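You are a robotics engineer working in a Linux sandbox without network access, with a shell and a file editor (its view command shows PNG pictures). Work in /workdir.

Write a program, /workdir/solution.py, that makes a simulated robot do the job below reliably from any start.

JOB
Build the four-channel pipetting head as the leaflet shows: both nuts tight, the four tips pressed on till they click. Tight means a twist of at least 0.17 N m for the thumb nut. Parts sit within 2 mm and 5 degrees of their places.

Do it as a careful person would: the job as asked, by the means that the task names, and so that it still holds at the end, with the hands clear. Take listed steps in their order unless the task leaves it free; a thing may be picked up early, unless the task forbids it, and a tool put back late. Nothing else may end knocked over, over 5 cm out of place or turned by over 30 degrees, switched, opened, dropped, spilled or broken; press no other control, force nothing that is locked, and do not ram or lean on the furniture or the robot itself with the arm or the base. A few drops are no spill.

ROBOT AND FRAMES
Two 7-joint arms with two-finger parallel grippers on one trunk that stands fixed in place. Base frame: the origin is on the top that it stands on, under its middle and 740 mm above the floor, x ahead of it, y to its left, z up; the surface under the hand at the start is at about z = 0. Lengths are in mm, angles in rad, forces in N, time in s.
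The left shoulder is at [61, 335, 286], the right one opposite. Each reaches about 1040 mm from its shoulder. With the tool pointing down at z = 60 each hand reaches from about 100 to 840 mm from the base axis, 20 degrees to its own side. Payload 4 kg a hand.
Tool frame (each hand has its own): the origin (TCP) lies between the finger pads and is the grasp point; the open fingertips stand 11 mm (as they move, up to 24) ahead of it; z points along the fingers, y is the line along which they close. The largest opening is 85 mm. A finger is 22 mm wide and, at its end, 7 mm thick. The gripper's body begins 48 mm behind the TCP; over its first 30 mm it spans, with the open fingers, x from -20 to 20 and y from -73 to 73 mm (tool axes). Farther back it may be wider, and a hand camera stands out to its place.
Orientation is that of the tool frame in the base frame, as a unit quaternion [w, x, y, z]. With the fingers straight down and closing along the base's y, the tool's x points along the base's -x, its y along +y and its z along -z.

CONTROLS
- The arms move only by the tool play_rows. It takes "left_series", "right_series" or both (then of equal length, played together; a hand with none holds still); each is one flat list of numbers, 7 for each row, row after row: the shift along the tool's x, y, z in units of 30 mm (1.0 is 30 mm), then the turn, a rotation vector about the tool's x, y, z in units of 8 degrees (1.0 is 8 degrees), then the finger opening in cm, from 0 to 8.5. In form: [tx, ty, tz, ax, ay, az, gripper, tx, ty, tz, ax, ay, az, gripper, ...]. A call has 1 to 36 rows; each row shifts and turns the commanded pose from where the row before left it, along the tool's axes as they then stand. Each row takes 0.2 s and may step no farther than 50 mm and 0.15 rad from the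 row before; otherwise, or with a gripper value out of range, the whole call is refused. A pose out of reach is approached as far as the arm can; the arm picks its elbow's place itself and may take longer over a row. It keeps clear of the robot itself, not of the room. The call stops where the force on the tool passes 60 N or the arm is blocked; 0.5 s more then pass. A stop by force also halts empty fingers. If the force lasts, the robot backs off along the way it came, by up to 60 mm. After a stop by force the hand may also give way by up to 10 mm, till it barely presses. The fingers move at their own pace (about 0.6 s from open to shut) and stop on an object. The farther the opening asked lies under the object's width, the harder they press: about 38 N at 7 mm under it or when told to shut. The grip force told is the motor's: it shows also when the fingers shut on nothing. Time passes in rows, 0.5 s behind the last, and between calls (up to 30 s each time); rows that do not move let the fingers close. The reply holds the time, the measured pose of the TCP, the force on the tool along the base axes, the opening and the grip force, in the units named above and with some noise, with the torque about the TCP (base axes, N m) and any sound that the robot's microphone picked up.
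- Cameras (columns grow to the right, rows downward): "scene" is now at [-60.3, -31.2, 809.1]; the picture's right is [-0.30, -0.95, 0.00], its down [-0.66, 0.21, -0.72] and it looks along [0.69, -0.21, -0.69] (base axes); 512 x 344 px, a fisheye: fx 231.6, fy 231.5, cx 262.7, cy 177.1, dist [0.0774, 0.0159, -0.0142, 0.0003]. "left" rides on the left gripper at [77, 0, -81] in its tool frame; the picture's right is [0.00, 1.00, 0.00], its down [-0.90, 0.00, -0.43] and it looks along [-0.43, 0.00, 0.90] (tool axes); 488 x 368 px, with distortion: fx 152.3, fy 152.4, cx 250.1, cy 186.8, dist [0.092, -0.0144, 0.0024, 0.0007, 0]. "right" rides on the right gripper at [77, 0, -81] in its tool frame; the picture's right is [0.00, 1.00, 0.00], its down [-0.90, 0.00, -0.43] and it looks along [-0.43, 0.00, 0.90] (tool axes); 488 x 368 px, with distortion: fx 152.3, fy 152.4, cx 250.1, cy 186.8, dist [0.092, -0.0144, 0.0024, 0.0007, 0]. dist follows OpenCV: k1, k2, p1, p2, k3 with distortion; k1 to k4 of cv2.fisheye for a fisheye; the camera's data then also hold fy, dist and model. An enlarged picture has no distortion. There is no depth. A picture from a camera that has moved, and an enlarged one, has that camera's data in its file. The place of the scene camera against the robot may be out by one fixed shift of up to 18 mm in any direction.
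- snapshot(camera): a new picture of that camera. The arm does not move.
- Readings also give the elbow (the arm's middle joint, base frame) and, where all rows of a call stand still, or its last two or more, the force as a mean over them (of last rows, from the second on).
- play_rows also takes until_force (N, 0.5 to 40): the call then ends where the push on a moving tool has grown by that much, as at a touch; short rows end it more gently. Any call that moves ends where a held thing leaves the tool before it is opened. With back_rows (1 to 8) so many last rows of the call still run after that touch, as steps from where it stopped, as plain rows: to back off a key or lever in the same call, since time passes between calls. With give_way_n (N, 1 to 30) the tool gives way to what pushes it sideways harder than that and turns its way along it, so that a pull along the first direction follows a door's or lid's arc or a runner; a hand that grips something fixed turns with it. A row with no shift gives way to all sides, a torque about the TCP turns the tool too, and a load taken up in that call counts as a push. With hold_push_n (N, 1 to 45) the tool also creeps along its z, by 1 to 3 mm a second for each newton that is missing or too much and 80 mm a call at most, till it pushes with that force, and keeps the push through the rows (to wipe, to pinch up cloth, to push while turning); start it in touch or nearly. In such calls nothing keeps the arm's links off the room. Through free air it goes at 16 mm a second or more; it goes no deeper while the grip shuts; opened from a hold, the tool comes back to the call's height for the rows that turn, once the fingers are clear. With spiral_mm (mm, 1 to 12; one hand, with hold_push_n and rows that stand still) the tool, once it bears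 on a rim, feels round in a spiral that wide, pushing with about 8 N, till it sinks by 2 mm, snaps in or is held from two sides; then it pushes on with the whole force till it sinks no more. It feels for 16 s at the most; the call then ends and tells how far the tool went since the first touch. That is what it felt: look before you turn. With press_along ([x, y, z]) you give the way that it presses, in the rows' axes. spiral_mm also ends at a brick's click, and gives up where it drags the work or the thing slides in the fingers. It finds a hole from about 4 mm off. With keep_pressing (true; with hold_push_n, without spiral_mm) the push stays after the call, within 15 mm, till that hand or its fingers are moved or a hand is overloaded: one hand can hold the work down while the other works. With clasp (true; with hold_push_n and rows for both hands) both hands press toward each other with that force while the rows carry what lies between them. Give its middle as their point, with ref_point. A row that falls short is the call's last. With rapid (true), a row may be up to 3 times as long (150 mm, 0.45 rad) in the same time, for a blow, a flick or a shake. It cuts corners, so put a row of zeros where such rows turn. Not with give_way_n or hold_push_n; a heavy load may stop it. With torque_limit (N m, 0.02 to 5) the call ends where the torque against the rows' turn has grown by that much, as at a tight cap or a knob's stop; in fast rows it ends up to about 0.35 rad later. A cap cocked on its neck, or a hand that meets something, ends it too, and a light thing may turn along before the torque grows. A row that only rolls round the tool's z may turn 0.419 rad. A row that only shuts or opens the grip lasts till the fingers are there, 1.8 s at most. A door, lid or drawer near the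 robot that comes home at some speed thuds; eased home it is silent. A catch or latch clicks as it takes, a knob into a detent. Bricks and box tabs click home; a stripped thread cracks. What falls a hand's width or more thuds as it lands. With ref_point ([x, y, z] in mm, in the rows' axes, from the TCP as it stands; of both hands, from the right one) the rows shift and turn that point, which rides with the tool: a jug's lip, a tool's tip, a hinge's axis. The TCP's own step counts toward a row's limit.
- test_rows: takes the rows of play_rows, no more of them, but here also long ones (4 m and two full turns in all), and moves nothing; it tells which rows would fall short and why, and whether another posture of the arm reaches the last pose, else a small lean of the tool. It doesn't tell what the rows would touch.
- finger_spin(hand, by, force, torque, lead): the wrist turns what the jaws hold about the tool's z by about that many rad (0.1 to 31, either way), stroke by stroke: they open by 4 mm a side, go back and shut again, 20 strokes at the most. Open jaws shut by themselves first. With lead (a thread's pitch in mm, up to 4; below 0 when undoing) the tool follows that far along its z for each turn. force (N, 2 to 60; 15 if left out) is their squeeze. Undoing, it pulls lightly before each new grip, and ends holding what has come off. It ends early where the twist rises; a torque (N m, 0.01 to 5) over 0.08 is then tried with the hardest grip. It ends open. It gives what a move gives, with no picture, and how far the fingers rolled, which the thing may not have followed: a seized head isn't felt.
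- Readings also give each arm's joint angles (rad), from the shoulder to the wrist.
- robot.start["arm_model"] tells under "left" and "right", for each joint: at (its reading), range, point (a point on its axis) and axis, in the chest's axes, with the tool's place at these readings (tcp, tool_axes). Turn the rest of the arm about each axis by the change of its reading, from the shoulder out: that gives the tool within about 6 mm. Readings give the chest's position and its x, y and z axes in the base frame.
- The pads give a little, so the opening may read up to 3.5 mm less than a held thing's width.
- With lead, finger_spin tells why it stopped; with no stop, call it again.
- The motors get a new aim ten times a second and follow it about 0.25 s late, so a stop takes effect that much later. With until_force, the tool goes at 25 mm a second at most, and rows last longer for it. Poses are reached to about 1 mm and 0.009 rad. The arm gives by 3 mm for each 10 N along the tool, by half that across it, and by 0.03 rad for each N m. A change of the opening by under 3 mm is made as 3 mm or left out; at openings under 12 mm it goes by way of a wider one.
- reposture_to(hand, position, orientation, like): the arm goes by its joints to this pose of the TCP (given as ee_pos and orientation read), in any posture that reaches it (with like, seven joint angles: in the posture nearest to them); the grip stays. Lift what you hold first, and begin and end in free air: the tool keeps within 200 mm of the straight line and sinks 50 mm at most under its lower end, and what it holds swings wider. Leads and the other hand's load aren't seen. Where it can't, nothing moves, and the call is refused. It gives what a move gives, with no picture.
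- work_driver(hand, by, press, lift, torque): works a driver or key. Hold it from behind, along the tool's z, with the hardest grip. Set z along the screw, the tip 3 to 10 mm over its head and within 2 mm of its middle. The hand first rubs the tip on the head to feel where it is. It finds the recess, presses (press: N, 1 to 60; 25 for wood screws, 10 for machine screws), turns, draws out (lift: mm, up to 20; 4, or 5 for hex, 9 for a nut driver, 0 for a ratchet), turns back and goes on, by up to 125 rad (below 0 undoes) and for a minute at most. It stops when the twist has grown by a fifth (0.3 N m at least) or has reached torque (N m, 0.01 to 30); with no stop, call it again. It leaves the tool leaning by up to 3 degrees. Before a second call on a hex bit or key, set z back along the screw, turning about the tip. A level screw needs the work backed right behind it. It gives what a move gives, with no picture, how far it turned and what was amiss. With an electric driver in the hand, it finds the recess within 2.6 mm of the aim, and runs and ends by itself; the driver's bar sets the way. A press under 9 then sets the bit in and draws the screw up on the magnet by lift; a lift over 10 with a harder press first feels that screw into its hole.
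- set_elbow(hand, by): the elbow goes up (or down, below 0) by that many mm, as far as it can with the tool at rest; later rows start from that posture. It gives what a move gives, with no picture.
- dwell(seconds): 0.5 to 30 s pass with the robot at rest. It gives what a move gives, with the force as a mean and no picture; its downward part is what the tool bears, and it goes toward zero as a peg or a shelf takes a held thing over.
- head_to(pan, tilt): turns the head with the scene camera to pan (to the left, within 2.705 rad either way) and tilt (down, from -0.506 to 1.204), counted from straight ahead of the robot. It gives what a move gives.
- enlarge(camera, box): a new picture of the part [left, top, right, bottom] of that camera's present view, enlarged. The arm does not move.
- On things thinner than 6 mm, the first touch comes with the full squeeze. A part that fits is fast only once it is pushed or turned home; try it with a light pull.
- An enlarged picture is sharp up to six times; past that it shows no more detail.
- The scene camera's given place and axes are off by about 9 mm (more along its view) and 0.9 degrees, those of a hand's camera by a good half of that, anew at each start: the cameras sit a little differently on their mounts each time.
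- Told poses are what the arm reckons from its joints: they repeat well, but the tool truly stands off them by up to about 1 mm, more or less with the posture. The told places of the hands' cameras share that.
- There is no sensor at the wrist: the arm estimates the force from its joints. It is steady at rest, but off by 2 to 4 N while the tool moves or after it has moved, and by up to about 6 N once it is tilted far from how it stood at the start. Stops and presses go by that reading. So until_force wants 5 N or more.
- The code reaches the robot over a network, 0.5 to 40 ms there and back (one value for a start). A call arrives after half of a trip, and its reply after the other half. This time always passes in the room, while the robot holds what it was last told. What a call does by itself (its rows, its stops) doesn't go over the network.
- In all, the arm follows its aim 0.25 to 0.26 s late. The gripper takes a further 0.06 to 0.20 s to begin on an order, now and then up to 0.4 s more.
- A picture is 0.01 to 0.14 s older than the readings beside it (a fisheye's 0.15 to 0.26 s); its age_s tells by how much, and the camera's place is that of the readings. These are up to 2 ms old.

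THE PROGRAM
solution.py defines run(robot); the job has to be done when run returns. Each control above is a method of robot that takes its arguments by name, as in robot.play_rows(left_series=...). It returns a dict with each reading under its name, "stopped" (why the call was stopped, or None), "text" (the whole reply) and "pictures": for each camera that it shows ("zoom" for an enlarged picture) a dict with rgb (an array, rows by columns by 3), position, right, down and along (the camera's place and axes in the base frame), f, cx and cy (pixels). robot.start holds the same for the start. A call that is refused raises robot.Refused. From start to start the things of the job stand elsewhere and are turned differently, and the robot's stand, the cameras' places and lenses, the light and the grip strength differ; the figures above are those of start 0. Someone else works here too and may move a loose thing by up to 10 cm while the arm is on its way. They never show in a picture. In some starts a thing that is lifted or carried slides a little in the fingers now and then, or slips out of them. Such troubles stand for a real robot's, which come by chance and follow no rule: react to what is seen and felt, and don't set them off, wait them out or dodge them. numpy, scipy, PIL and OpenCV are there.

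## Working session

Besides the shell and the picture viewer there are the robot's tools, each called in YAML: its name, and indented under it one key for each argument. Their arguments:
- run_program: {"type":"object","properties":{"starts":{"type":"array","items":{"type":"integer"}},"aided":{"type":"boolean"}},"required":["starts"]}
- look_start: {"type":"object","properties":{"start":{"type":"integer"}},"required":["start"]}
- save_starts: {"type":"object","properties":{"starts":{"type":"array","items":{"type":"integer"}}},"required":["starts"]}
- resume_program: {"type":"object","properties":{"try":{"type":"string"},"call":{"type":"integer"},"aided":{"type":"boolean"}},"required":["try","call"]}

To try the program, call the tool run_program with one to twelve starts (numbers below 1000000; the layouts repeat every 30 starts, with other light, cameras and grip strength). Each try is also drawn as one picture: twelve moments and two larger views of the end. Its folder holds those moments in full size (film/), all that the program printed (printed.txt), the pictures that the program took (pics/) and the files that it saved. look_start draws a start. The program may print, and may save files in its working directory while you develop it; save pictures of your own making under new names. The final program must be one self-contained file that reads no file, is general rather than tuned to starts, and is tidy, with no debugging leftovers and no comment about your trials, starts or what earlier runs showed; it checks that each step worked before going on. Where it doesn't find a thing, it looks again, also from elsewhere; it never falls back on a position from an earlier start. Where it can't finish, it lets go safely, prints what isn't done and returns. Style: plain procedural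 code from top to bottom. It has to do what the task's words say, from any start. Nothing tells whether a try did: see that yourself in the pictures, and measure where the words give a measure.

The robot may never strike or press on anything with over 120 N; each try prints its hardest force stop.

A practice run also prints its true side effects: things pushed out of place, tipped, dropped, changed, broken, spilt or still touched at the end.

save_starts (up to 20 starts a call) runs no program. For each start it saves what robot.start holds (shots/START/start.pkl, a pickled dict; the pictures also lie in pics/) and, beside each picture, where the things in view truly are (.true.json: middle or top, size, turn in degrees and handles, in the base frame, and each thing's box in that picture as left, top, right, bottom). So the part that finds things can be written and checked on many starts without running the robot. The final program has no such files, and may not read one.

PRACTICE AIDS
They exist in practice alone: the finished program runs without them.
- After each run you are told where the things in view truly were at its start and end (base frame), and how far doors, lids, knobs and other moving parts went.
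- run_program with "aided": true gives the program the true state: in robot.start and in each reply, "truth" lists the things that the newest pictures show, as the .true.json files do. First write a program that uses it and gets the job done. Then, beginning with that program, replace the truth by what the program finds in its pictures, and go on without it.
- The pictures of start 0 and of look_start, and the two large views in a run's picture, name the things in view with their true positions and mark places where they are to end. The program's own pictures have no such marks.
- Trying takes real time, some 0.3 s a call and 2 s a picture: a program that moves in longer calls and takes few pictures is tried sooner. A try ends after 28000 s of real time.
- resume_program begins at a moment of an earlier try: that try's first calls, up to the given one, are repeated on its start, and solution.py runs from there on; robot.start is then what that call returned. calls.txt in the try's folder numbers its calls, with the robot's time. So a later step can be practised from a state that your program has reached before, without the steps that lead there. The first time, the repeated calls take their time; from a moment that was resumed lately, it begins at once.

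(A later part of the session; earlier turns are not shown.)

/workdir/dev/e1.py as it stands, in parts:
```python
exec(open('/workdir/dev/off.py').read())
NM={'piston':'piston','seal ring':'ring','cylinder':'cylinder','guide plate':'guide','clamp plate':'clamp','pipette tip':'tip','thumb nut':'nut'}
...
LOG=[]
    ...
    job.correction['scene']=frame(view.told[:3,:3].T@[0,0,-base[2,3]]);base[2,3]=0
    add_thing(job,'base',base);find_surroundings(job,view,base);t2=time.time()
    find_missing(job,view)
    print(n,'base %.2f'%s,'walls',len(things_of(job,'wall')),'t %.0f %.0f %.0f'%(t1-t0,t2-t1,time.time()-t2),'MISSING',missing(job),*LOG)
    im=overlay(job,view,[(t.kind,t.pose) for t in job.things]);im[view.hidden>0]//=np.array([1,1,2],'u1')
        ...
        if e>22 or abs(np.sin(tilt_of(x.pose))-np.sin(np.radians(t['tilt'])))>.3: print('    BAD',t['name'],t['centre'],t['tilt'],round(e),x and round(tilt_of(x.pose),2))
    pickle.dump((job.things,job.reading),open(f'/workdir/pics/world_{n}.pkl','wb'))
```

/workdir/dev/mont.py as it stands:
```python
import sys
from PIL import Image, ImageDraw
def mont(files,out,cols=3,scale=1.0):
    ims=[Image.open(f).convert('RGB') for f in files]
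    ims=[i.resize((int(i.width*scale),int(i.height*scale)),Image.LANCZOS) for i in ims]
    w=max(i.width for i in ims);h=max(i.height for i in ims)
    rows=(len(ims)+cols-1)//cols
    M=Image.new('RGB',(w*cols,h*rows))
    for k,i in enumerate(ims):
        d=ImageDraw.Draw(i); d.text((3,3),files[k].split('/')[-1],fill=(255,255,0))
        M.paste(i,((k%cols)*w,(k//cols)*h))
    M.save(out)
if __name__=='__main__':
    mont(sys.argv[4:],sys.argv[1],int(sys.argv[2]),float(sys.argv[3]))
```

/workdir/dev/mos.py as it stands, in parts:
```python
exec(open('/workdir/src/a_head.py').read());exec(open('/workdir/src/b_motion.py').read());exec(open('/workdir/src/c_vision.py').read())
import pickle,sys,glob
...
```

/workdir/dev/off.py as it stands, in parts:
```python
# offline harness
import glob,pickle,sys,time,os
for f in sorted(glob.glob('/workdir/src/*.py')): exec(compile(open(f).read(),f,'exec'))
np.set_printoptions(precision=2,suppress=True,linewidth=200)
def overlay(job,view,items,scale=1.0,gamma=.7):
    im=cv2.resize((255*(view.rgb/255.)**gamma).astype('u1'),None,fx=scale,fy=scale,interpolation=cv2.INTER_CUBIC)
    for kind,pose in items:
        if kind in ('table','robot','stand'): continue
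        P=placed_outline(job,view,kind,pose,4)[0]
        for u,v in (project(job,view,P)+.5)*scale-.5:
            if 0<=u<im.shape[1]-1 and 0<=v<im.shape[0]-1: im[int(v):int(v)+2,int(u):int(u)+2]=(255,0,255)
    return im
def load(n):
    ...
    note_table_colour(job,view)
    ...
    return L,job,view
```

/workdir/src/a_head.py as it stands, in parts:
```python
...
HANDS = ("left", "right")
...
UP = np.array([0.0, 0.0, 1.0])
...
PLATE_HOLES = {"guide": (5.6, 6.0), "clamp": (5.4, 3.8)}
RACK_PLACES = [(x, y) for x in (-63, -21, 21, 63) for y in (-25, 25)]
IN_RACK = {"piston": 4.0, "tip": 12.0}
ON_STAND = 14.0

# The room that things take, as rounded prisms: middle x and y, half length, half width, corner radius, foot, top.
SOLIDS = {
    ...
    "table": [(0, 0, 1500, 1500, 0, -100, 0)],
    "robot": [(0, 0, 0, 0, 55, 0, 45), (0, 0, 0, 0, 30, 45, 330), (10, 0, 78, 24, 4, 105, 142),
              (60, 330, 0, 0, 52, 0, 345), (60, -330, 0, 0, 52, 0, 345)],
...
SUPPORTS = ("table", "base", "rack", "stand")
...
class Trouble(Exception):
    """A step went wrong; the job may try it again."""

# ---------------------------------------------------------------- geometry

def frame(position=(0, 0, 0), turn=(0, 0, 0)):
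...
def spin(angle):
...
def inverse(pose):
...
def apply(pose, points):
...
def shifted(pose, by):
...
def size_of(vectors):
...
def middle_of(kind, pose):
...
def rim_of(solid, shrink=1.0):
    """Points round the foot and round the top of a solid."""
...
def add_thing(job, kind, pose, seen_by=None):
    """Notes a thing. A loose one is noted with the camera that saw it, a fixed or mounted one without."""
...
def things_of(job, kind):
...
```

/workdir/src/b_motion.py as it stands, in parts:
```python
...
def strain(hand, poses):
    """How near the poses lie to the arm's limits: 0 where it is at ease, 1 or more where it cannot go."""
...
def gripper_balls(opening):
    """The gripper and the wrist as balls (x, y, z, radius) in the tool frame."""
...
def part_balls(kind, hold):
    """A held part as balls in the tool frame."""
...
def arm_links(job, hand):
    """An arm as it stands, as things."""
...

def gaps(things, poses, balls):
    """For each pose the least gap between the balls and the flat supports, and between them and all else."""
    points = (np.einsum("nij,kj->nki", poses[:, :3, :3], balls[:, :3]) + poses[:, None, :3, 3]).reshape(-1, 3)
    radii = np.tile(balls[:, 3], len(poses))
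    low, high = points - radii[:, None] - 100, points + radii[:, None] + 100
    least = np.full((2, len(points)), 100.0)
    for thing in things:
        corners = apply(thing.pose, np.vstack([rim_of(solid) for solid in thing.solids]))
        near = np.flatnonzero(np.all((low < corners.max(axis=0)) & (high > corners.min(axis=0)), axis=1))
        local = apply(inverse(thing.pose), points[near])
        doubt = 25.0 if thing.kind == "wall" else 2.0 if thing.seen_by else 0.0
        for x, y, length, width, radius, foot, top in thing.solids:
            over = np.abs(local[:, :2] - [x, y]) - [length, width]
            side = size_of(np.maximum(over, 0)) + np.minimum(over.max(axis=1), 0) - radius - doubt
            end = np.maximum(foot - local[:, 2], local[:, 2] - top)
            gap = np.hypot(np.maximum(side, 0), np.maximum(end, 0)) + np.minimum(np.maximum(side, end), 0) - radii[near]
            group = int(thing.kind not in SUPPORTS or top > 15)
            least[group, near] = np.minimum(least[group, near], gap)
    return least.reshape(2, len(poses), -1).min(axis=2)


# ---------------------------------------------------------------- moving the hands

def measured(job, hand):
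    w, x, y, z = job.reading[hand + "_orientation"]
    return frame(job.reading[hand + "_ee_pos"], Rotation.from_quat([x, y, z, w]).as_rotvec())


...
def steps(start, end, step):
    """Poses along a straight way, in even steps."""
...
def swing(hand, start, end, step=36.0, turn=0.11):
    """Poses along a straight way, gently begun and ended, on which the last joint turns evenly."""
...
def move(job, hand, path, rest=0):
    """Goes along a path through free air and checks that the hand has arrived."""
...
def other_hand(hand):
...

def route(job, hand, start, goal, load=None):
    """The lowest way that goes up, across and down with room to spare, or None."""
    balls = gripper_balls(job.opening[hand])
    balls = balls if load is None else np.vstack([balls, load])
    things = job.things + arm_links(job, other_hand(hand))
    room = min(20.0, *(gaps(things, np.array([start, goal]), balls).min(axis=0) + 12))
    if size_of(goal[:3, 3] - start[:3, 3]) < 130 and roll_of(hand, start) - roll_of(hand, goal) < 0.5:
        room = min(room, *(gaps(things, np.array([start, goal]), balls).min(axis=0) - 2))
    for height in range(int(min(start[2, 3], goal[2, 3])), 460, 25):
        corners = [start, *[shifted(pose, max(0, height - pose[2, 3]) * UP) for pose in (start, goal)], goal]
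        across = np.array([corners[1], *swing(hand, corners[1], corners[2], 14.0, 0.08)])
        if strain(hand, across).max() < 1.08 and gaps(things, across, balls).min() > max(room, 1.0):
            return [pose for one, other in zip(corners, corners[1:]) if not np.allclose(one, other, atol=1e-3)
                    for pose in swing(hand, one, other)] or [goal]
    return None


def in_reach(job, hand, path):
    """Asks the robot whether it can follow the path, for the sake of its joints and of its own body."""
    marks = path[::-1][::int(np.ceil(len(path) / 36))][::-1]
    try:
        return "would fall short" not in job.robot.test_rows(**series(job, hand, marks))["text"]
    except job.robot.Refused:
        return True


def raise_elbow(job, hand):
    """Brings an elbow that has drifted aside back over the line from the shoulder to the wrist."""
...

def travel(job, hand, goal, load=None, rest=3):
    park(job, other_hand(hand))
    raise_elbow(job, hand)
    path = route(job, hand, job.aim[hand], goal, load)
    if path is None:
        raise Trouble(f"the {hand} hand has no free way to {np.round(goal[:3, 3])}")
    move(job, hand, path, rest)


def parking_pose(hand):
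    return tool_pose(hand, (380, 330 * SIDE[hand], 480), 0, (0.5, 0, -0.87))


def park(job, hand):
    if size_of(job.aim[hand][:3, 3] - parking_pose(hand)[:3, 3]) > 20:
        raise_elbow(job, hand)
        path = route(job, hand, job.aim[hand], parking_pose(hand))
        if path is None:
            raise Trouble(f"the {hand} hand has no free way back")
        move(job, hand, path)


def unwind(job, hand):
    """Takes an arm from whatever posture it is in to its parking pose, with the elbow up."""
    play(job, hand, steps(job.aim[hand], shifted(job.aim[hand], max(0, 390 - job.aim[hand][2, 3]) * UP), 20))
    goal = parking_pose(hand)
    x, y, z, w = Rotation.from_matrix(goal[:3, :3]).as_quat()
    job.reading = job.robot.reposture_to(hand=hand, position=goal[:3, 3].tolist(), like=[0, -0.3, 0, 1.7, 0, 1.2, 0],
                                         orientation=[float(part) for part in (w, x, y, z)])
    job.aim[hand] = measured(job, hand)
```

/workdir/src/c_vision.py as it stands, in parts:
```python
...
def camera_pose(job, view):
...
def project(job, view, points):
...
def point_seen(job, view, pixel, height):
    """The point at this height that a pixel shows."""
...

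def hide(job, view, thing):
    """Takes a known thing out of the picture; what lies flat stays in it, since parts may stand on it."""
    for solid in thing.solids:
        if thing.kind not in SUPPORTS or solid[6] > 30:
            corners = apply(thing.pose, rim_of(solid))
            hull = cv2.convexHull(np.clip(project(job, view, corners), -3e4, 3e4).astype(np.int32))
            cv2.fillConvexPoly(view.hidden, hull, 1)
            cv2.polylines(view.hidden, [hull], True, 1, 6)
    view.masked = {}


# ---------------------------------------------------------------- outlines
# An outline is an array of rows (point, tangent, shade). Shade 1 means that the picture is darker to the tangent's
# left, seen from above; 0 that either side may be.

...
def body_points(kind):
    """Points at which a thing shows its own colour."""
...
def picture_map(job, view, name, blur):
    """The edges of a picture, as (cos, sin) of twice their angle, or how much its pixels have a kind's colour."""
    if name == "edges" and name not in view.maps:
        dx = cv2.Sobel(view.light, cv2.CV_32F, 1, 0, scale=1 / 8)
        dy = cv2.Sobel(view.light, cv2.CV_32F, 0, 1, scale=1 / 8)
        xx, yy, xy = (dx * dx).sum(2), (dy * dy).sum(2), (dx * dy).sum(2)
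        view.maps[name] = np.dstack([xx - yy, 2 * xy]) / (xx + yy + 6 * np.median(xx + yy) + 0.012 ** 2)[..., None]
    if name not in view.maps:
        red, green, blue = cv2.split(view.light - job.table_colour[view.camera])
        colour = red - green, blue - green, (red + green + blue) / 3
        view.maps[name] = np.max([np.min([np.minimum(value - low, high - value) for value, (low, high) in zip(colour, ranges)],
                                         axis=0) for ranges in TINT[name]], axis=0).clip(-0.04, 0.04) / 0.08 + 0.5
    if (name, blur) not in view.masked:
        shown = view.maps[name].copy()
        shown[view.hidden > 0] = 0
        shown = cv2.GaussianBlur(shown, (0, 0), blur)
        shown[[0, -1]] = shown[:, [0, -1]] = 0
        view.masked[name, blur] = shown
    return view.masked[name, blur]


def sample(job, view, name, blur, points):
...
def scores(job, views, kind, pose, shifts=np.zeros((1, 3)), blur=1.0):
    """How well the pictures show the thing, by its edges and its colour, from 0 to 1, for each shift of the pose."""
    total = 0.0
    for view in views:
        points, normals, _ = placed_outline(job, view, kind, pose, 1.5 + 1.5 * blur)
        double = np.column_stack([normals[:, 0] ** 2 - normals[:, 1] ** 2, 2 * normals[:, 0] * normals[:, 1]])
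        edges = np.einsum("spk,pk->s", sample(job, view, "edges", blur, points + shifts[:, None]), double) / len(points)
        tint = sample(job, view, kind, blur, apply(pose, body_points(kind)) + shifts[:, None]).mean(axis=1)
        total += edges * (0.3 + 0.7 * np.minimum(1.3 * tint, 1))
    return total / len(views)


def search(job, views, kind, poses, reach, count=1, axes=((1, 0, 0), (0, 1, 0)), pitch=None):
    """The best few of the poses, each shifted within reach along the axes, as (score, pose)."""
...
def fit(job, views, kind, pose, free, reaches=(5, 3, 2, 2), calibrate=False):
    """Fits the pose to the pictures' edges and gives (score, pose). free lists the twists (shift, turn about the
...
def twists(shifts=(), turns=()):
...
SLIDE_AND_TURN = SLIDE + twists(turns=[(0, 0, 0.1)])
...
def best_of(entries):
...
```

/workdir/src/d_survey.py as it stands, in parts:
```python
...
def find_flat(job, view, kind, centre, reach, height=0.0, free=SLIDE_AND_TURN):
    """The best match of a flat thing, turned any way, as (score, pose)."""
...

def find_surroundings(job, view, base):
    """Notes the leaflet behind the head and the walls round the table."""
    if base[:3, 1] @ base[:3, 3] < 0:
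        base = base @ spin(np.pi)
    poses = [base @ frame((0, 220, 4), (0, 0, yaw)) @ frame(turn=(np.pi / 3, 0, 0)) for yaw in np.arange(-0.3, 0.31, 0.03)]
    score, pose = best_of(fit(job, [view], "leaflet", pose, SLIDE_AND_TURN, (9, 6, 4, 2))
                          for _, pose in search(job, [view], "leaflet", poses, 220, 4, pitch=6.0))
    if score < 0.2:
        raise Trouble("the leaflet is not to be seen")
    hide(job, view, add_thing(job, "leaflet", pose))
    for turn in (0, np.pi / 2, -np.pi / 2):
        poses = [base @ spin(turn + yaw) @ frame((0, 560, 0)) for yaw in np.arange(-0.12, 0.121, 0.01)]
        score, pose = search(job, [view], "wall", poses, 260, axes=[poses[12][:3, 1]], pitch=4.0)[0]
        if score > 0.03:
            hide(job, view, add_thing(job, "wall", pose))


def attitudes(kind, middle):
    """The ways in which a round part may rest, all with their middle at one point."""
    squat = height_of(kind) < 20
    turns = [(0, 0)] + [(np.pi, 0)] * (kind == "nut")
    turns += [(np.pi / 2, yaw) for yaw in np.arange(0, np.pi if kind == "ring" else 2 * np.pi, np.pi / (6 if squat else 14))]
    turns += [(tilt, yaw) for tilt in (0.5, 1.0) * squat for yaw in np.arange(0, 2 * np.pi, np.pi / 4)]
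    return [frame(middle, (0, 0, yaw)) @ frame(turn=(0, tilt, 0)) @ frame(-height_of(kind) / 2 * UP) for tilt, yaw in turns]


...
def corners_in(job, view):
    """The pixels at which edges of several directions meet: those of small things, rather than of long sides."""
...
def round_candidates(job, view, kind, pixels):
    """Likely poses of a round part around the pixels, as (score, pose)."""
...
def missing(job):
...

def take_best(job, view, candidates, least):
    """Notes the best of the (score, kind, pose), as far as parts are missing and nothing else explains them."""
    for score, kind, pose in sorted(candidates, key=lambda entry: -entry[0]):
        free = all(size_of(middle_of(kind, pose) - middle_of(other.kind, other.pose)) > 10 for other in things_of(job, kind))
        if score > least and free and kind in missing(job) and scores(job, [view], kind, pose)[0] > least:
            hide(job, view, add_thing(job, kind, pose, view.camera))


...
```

View /workdir/pics/m.jpg

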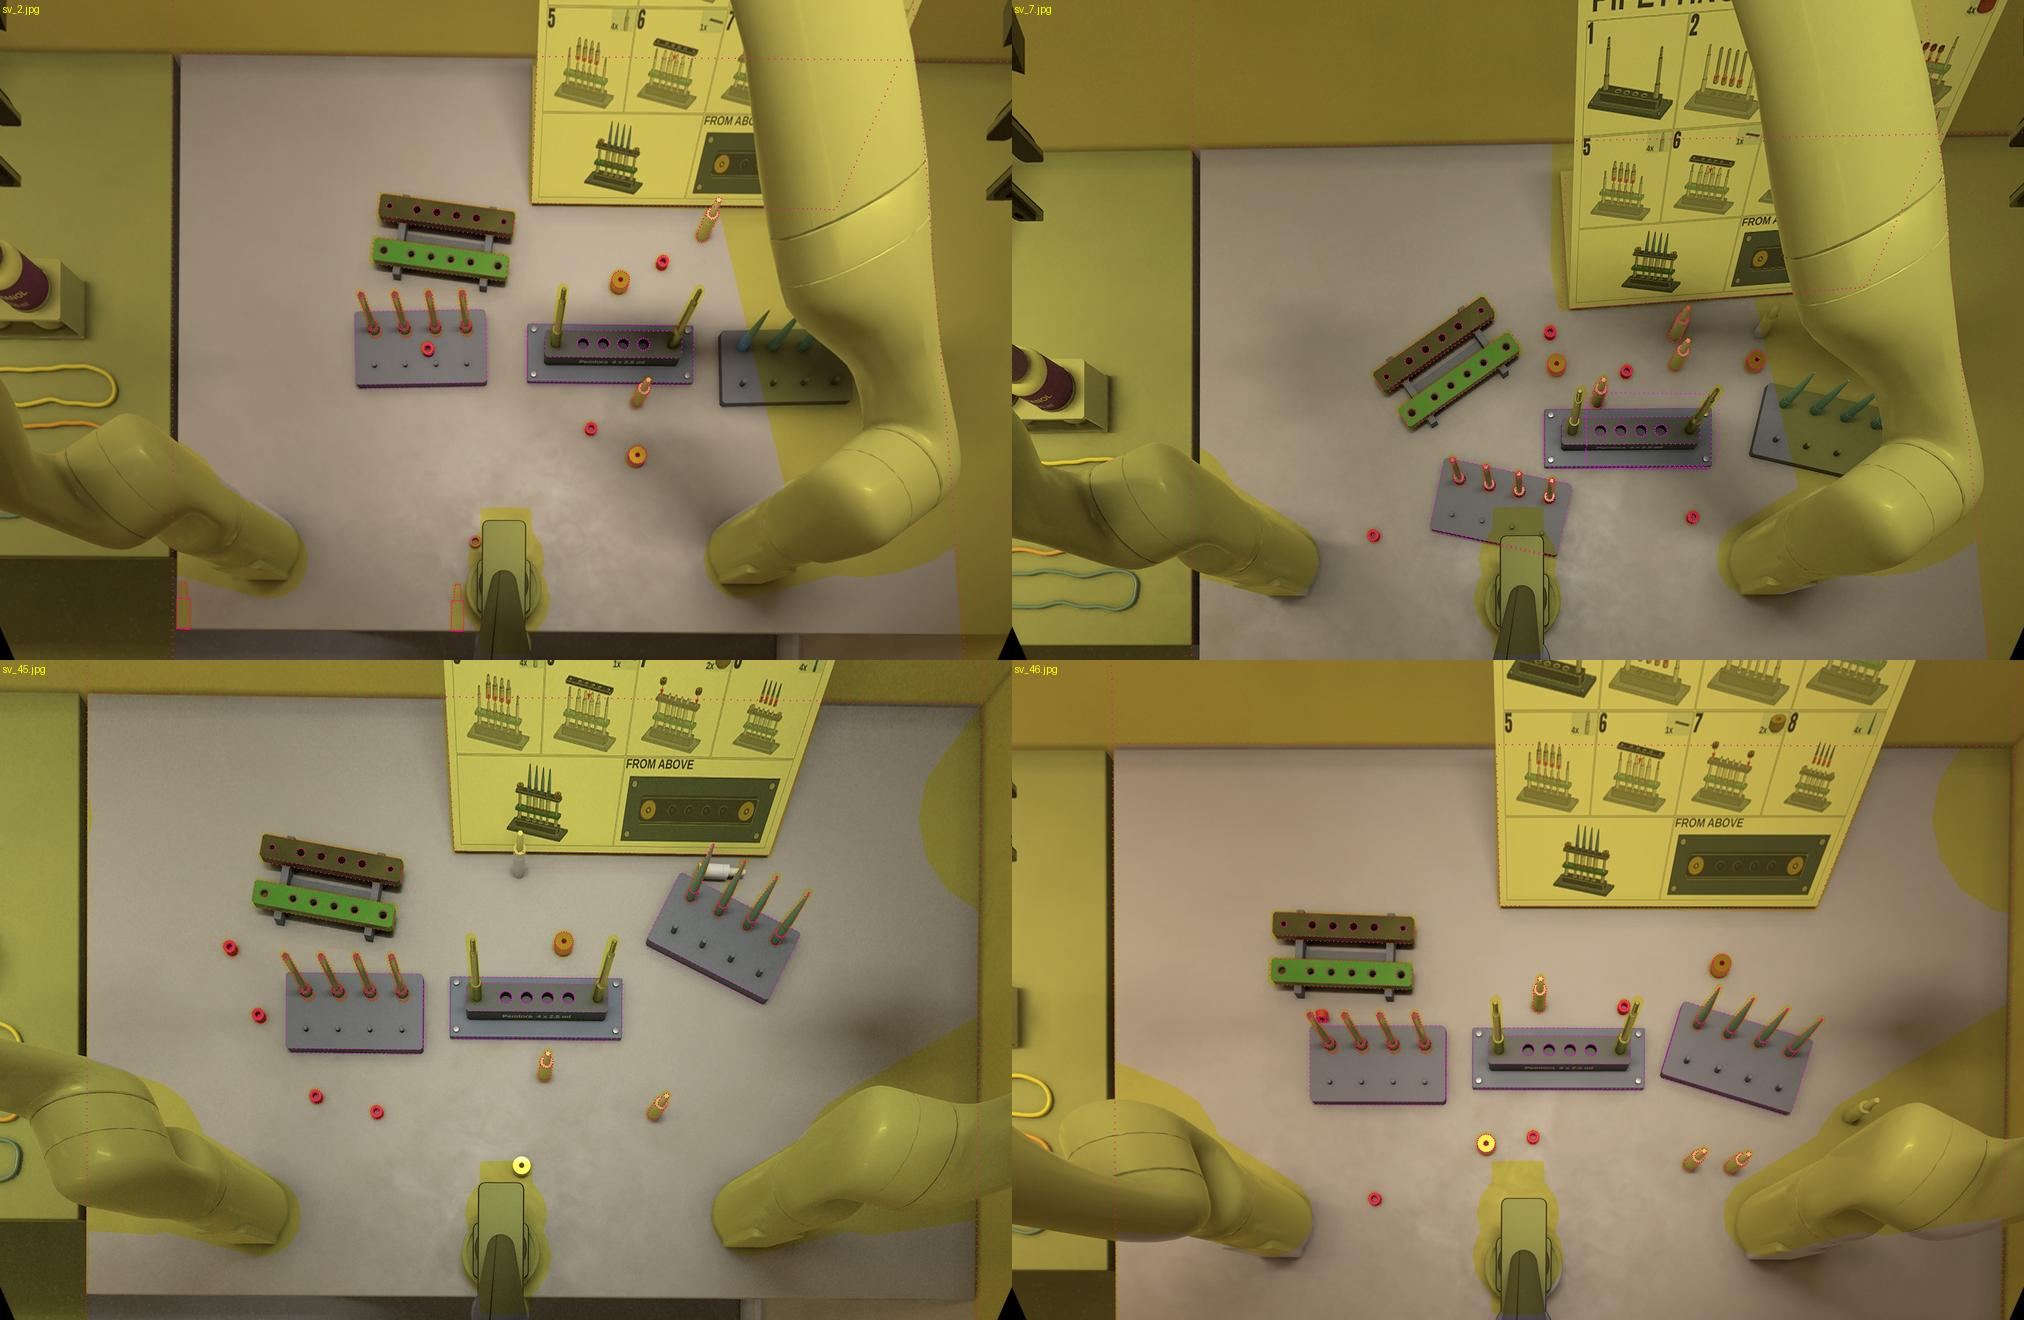

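```bash
cd /workdir && python3 - <<'E'
import re
def sub(f,a,b,c=1):
    s=open(f).read(); assert a in s,(f,a); open(f,'w').write(s.replace(a,b,c))
def between(f,start,end,new):
    s=open(f).read(); i=s.index(start); j=s.index(end,i) if end else len(s); open(f,'w').write(s[:i]+new+s[j:])
A,B,C,D=['src/'+n for n in('a_head.py','b_motion.py','c_vision.py','d_survey.py')]
sub(A,'(10, 0, 78, 24, 4, 105, 142)','(2, 0, 72, 22, 4, 105, 142)')
between(B,'def gaps(','# ------------------------------------------------------------'+'---- moving','''def gaps(things, poses, balls):
    """For each solid of the things and each pose of the balls the least gap between them, up to 60 mm."""
    points = (np.einsum("nij,kj->nki", poses[:, :3, :3], balls[:, :3]) + poses[:, None, :3, 3]).reshape(-1, 3)
    radii = np.tile(balls[:, 3], len(poses))
    low, high = points - radii[:, None] - 60, points + radii[:, None] + 60
    least = [np.full(len(poses), 60.0)]
    for thing in things:
        corners = apply(thing.pose, np.vstack([rim_of(solid) for solid in thing.solids]))
        near = np.flatnonzero(np.all((low < corners.max(axis=0)) & (high > corners.min(axis=0)), axis=1))
        local = apply(inverse(thing.pose), points[near])
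        doubt = 25.0 if thing.kind == "wall" else 1.5 if thing.seen_by else 0.0
        for x, y, length, width, radius, foot, top in thing.solids if len(near) else ():
            over = np.abs(local[:, :2] - [x, y]) - [length, width]
            side = size_of(np.maximum(over, 0)) + np.minimum(over.max(axis=1), 0) - radius - doubt
            end = np.maximum(foot - local[:, 2], local[:, 2] - top)
            gap = np.full(len(points), 60.0)
            gap[near] = np.hypot(np.maximum(side, 0), np.maximum(end, 0)) + np.minimum(np.maximum(side, end), 0) - radii[near]
            least.append(gap.reshape(len(poses), len(balls)).min(axis=1))
    return np.array(least)


def room_at(things, points):
    """How far each point lies from the nearest of the things."""
    return gaps(things, np.array([frame(point) for point in points]), np.zeros((1, 4))).min(axis=0)


''')
between(B,'def route(','def in_reach(','''def route(job, hand, start, goal):
    """The lowest way that goes up, across and down with room to spare, or None."""
    balls = gripper_balls(job.opening[hand])
    if job.held and job.held.hand == hand:
        balls = np.vstack([balls, part_balls(job.held.kind, job.held.hold)])
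    things = job.things + arm_links(job, other_hand(hand))
    for height in range(int(min(start[2, 3], goal[2, 3])), 470, 20):
        corners = [start, *[shifted(pose, max(0, height - pose[2, 3]) * UP) for pose in (start, goal)], goal]
        across = np.array([corners[1], *swing(hand, corners[1], corners[2], 12.0, 0.07)])
        share = np.minimum(np.arange(len(across)), np.arange(len(across))[::-1])
        if strain(hand, across).max() < 1.08 and np.all(gaps(things, across, balls) > np.minimum(4 + 3 * share, 20)):
            upright = [gaps(things, np.array([low, *steps(low, high, 8.0)]), balls).min(axis=0)
                       for low, high in ((start, corners[1]), (goal, corners[2]))]
            if all(gap.min() > min(1.0, gap[0] - 1.0) for gap in upright):
                return [pose for one, other in zip(corners, corners[1:]) if not np.allclose(one, other, atol=1e-3)
                        for pose in swing(hand, one, other)] or [goal]
    return None


''')
between(B,'def travel(','def parking_pose','''def first_in_reach(job, hand, ways, tries=8):
    """The index of the first way, a list of poses joined by straight lines, that the hand can get to and follow."""
    park(job, other_hand(hand))
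    for index, way in enumerate(ways[:tries]):
        path = route(job, hand, job.aim[hand], way[0])
        if path and in_reach(job, hand, path + [pose for ends in zip(way, way[1:]) for pose in steps(*ends, 15.0)]):
            return index
    return None


def travel(job, hand, goal, rest=3):
    if not np.allclose(goal, parking_pose(hand)):
        park(job, other_hand(hand))
    raise_elbow(job, hand)
    path = route(job, hand, job.aim[hand], goal)
    if path is None:
        raise Trouble(f"the {hand} hand has no free way to {np.round(goal[:3, 3])}")
    move(job, hand, path, rest)


''')
between(B,'def park(','def unwind','''def park(job, hand):
    if size_of(job.aim[hand][:3, 3] - parking_pose(hand)[:3, 3]) > 20:
        travel(job, hand, parking_pose(hand), 0)


''')
between(C,'def hide(','# ------------------------------------------------------------'+'---- outlines','''def hide(job, view, thing):
    """Takes a known thing out of the picture. What lies flat stays in it, since parts may stand on it, and so
    does the leaflet's lower end, since they may show against it."""
    for solid in [(0, 175, 212, 125, 0, -120, 0)] if thing.kind == "leaflet" else thing.solids:
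        points = np.linspace(*np.split(apply(thing.pose, rim_of(solid)), 2), 12).reshape(-1, 3)
        points = points[apply(inverse(camera_pose(job, view)), points)[:, 2] > 30]
        if len(points) and (thing.kind not in SUPPORTS or solid[6] > 30):
            hull = cv2.convexHull(project(job, view, points).astype(np.int32))
            cv2.fillConvexPoly(view.hidden, hull, 1)
            cv2.polylines(view.hidden, [hull], True, 1, 5)
    view.masked = {}


''')
sub(C,'''    if name not in view.maps:
        red''','''    if name == "open":
        view.maps[name] = np.ones(view.hidden.shape, np.float32)
    if name not in view.maps:
        red''')
sub(C,'''as (cos, sin) of twice their angle, or how much its pixels have a kind's colour."""''','''as (cos, sin) of twice their angle, its open parts, or those with a kind's colour."""''')
sub(C,'''        total += edges * (0.3 + 0.7 * np.minimum(1.3 * tint, 1))''','''        shown = np.maximum(sample(job, view, "open", blur, points[::3] + shifts[:, None]).mean(axis=1), 0.7)
        total += edges / shown * (0.3 + 0.7 * np.minimum(1.3 * tint / shown, 1))''')
between(D,'def find_surroundings','def attitudes','''def hide_known(job, view):
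    for thing in job.things + arm_links(job, "left") + arm_links(job, "right") * 1:
        if thing in job.things or view.camera == "scene":
            hide(job, view, thing)


def find_surroundings(job, view):
    """Notes the leaflet behind the head and the walls round the table."""
    base = things_of(job, "base")[0].pose
    hide_known(job, view)
    poses = [base @ frame((0, 220, 4), (0, 0, yaw)) @ frame(turn=(np.pi / 3, 0, 0)) for yaw in np.arange(-0.3, 0.31, 0.03)]
    score, pose = best_of(fit(job, [view], "leaflet", pose, SLIDE_AND_TURN, (9, 6, 4, 2))
                          for _, pose in search(job, [view], "leaflet", poses, 220, 4, pitch=6.0))
    if score < 0.2:
        raise Trouble("the leaflet is not to be seen")
    hide(job, view, add_thing(job, "leaflet", pose))
    for turn in (0, np.pi / 2, -np.pi / 2):
        poses = [base @ spin(turn + yaw) @ frame((0, 560, 0)) for yaw in np.arange(-0.12, 0.121, 0.01)]
        pose = search(job, [view], "wall", poses, 200, axes=[poses[12][:3, 1]], pitch=4.0)[0][1]
        face = apply(pose, body_points("wall"))
        if sample(job, view, "wall", 3.0, face).sum() > 0.5 * sample(job, view, "open", 3.0, face).sum() + 1:
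            hide(job, view, add_thing(job, "wall", pose))


''')
between(D,'def hide_known','def find_surroundings','''def hide_known(job, view):
    arms = [link for hand in HANDS if hand != view.camera for link in arm_links(job, hand)]
    for thing in job.things + arms:
        hide(job, view, thing)


''')
between(D,'def take_best',None,'''def is_free(job, point):
    """Whether a point lies over the table and outside the robot, the leaflet and the walls."""
    over_table = np.all(np.abs(apply(inverse(things_of(job, "base")[0].pose), point)[:2]) < TABLE_REACH)
    return over_table and room_at([thing for thing in job.things if thing.kind in ("robot", "leaflet", "wall")], [point])[0] > 0


def take_best(job, view, candidates, least):
    """Notes the best of the (score, kind, pose), as far as parts are missing and nothing else explains them."""
    for score, kind, pose in sorted(candidates, key=lambda entry: -entry[0]):
        middle = middle_of(kind, pose)
        alone = all(size_of(middle - middle_of(kind, other.pose)) > 12 for other in things_of(job, kind))
        if kind in missing(job) and alone and min(score, scores(job, [view], kind, pose)[0]) > least and is_free(job, middle):
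            hide(job, view, add_thing(job, kind, pose, view.camera))


def find_missing(job, view):
    """Looks in a picture for all the things that are not accounted for."""
    hide_known(job, view)
    centre = point_seen(job, view, np.array(view.hidden.shape[::-1]) / 2, 0)
    reach = 520 if view.camera == "scene" else 130
    for kind in [kind for kind in PLATE_HOLES if kind in missing(job)]:
        score, pose = find_flat(job, view, kind, centre, reach, ON_STAND)
        take_best(job, view, [(score, kind, pose)], 0.4)
    plates = things_of(job, "guide") + things_of(job, "clamp")
    if len(plates) == 2 and not things_of(job, "stand") and size_of(plates[0].pose[:3, 3] - plates[1].pose[:3, 3]) < 70:
        add_thing(job, "stand", shifted(plates[0].pose, (plates[1].pose - plates[0].pose)[:3, 3] / 2 - ON_STAND * UP))
    base = things_of(job, "base")[0].pose
    for around in apply(base, [(-280, 0, 0), (280, 0, 0)]) if view.camera == "scene" else [centre]:
        if "rack" in missing(job):
            score, pose = find_flat(job, view, "rack", around, min(reach, 240))
            take_best(job, view, [(score, "rack", pose)], 0.42)
    stored = [(kind, rack.pose @ frame((x, y, foot))) for kind, foot in IN_RACK.items() if kind in missing(job)
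              for rack in things_of(job, "rack") for x, y in RACK_PLACES]
    take_best(job, view, [(score, kind, pose) for kind, place in stored
                          for score, pose in search(job, [view], kind, [place], 2.5)], 0.3)
    for kinds in (("ring", "nut", "tip"), ("cylinder", "piston")):
        pixels = corners_in(job, view)
        take_best(job, view, [(score, kind, pose) for kind in kinds if kind in missing(job)
                              for score, pose in round_candidates(job, view, kind, pixels)], 0.45)


''')
sub(A,'ON_STAND = 14.0\n','ON_STAND = 14.0\nTABLE_REACH = (560.0, 365.0)\n')
sub('dev/e1.py',"add_thing(job,'base',base);find_surroundings(job,view,base)","base=base@spin(np.pi*(base[:3,1]@base[:3,3]<0));add_thing(job,'base',base);find_surroundings(job,view)")
sub('dev/e1.py',"'walls',len(things_of(job,'wall'))","'walls',[tuple(apply(inverse(base),w.pose[:3,3])[:2].round().tolist()) for w in things_of(job,'wall')]")
sub('dev/e1.py',"*LOG)","*[l for l in LOG if l[:3] in ('cyl','rac')])")
E
(python3 dev/e1.py 0 1 2 3 4 5 6 7 8 9 > /tmp/a.txt & python3 dev/e1.py 40 41 42 43 44 45 46 48 49 > /tmp/b.txt; wait) ; cat /tmp/a.txt /tmp/b.txt
```

```text
0 base 0.87 walls [(0.0, 420.0), (604.0, -6.0)] t 5 1 27 MISSING [] rack [0.89]/0.89 rack [0.88]/0.88 cylinder [0.74, 0.72, 0.64, 0.61]/0.44
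1 base 0.87 walls [(0.0, 416.0), (600.0, 0.0)] t 4 1 26 MISSING [] rack [0.92]/0.92 rack [0.84]/0.84 cylinder [0.76, 0.74, 0.67, 0.61]/0.43
2 base 0.87 walls [(0.0, 420.0)] t 4 1 25 MISSING ['rack', 'ring', 'cylinder', 'tip'] rack [0.84]/0.84 rack []/0.4 cylinder [0.75, 0.73, 0.51]/0.56
    BAD seal ring [327.0, 106.0, 17.0] 0 3 0.5
    BAD cylinder [403.0, -427.0, 32.0] 0 179 0.0
    BAD cylinder [276.0, -513.0, 32.0] 0 325 0.0
    BAD pipette tip [336.0, -324.0, 54.0] 0 999 None
    BAD pipette tip [337.0, -366.0, 54.0] 0 999 None
    BAD pipette tip [338.0, -408.0, 54.0] 0 999 None
3 base 0.82 walls [(0.0, 416.0), (596.0, 6.0)] t 5 1 27 MISSING ['clamp'] rack [0.87]/0.87 rack [0.82]/0.82 cylinder [0.81, 0.7, 0.61, 0.56]/0.51
    BAD clamp plate [490.0, 195.0, 18.0] 0 999 None
4 base 0.87 walls [(6.0, 412.0)] t 4 1 25 MISSING ['nut'] rack [0.87]/0.87 rack [0.85]/0.85 cylinder [0.78, 0.72, 0.67, 0.58]/0.46
5 base 0.83 walls [(0.0, 412.0), (600.0, 6.0)] t 4 1 24 MISSING [] rack [0.88]/0.88 rack [0.77]/0.77 cylinder [0.66, 0.58, 0.55, 0.52]/0.42
6 base 0.87 walls [(6.0, 420.0)] t 4 1 23 MISSING ['cylinder'] rack [0.81]/0.81 rack [0.87]/0.87 cylinder [0.72, 0.66]/0.44
7 base 0.86 walls [(-11.0, 420.0)] t 4 1 26 MISSING ['rack', 'cylinder', 'tip'] rack [0.79]/0.79 rack []/0.35 cylinder [0.7, 0.69, 0.61]/0.43
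    BAD cylinder [375.0, -328.0, 32.0] 0 111 0.0
    BAD pipette tip [272.0, -356.0, 54.0] 0 999 None
    BAD pipette tip [262.0, -396.0, 54.0] 0 999 None
    BAD pipette tip [252.0, -437.0, 54.0] 0 999 None
    BAD pipette tip [242.0, -478.0, 54.0] 0 999 None
8 base 0.86 walls [(0.0, 420.0), (604.0, -6.0)] t 4 1 22 MISSING [] rack [0.88]/0.88 rack [0.87]/0.87 cylinder [0.77, 0.71, 0.67, 0.62]/0.4
9 base 0.79 walls [(0.0, 416.0)] t 3 1 23 MISSING [] rack [0.74]/0.74 rack [0.77]/0.77 cylinder [0.71, 0.68, 0.61, 0.6]/0.38
40 base 0.84 walls [(0.0, 412.0)] t 5 1 28 MISSING [] rack [0.79]/0.79 rack [0.83]/0.83 cylinder [0.65, 0.63, 0.6, 0.56]/0.42
    BAD seal ring [257.0, 48.0, 17.0] 0 3 0.5
41 base 0.85 walls [(-6.0, 420.0), (604.0, 0.0)] t 5 1 24 MISSING [] rack [0.86]/0.86 rack [0.88]/0.88 cylinder [0.76, 0.69, 0.68, 0.68]/0.42
42 base 0.83 walls [(0.0, 416.0)] t 5 1 26 MISSING [] rack [0.84]/0.84 rack [0.86]/0.86 cylinder [0.67, 0.65, 0.62, 0.59]/0.42
43 base 0.84 walls [(6.0, 420.0), (596.0, 0.0)] t 5 1 25 MISSING ['ring', 'clamp'] rack [0.77]/0.77 rack [0.82]/0.82 cylinder [0.7, 0.65, 0.63, 0.56]/0.43
    BAD seal ring [357.0, 38.0, 13.0] 0 138 0.0
    BAD clamp plate [542.0, 208.0, 18.0] 0 999 None
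44 base 0.86 walls [(0.0, 408.0)] t 5 1 25 MISSING [] rack [0.79]/0.79 rack [0.83]/0.83 cylinder [0.74, 0.71, 0.71, 0.6]/0.42
    BAD seal ring [224.0, 143.0, 17.0] 0 3 0.5
45 base 0.84 walls [(0.0, 420.0), (596.0, 0.0)] t 4 1 23 MISSING ['cylinder'] rack [0.79]/0.79 rack [0.75]/0.75 cylinder [0.65, 0.6, 0.58]/0.54
    BAD cylinder [512.0, -290.0, 8.0] 90 268 0.0
46 base 0.87 walls [(-6.0, 424.0)] t 4 1 23 MISSING ['cylinder', 'clamp'] rack [0.88]/0.88 rack [0.85]/0.85 cylinder [0.76, 0.66, 0.63]/0.41
    BAD cylinder [204.0, -434.0, 32.0] 0 173 0.0
    BAD clamp plate [444.0, 238.0, 18.0] 0 999 None
48 base 0.85 walls [(0.0, 412.0), (600.0, 6.0)] t 4 1 24 MISSING [] rack [0.82]/0.82 rack [0.8]/0.8 cylinder [0.74, 0.72, 0.68, 0.6]/0.41
49 base 0.80 walls [(0.0, 420.0), (600.0, -6.0)] t 4 1 24 MISSING ['clamp'] rack [0.85]/0.85 rack [0.82]/0.82 cylinder [0.74, 0.65, 0.59, 0.54]/0.37
    BAD clamp plate [440.0, 245.0, 18.0] 0 999 None
```

```bash
cd /workdir && cat > /tmp/f.py <<'E'
exec(open('/workdir/dev/off.py').read())
tiles=[]
for n in sys.argv[2:]:
    L,job,view=load(n); things,_=pickle.load(open(f'/workdir/pics/world_{n}.pkl','rb'))
    s,base=find_flat(job,view,'base',(330,0),330,0,SLIDE_AND_TURN+twists([(0,0,15)]))
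    job.correction['scene']=frame(view.told[:3,:3].T@[0,0,-base[2,3]])
    job.things=[t for t in things if t.kind!='cylinder']; hide_known(job,view)
    c=sorted(round_candidates(job,view,'cylinder',corners_in(job,view)),key=lambda e:-e[0]); keep=[]
    for s,p in c:
        if is_free(job,middle_of('cylinder',p)) and all(size_of(middle_of('cylinder',p)-middle_of('cylinder',q))>40 for _,q in keep): keep.append((s,p))
    row=[]
    for s,p in keep[:8]:
        u,v=project(job,view,middle_of('cylinder',p)).astype(int); im=np.pad(overlay(job,view,[('cylinder',p)]),((70,70),(70,70),(0,0)))[v:v+140,u:u+140].copy()
        im=cv2.resize(im,None,fx=1.4,fy=1.4); cv2.putText(im,'%s %.2f'%(n,s),(2,14),0,.55,(255,255,0),2); row.append(im)
    tiles.append(np.hstack(row+[row[0]*0]*(8-len(row))))
cv2.imwrite(sys.argv[1],np.vstack(tiles)[...,::-1])
E
(python3 /tmp/f.py pics/f1.png 0 2 4 & python3 /tmp/f.py pics/f2.png 42 45 6; wait) && python3 dev/mont.py pics/m.jpg 1 1 pics/f1.png pics/f2.png
```

```text
(no output)
```

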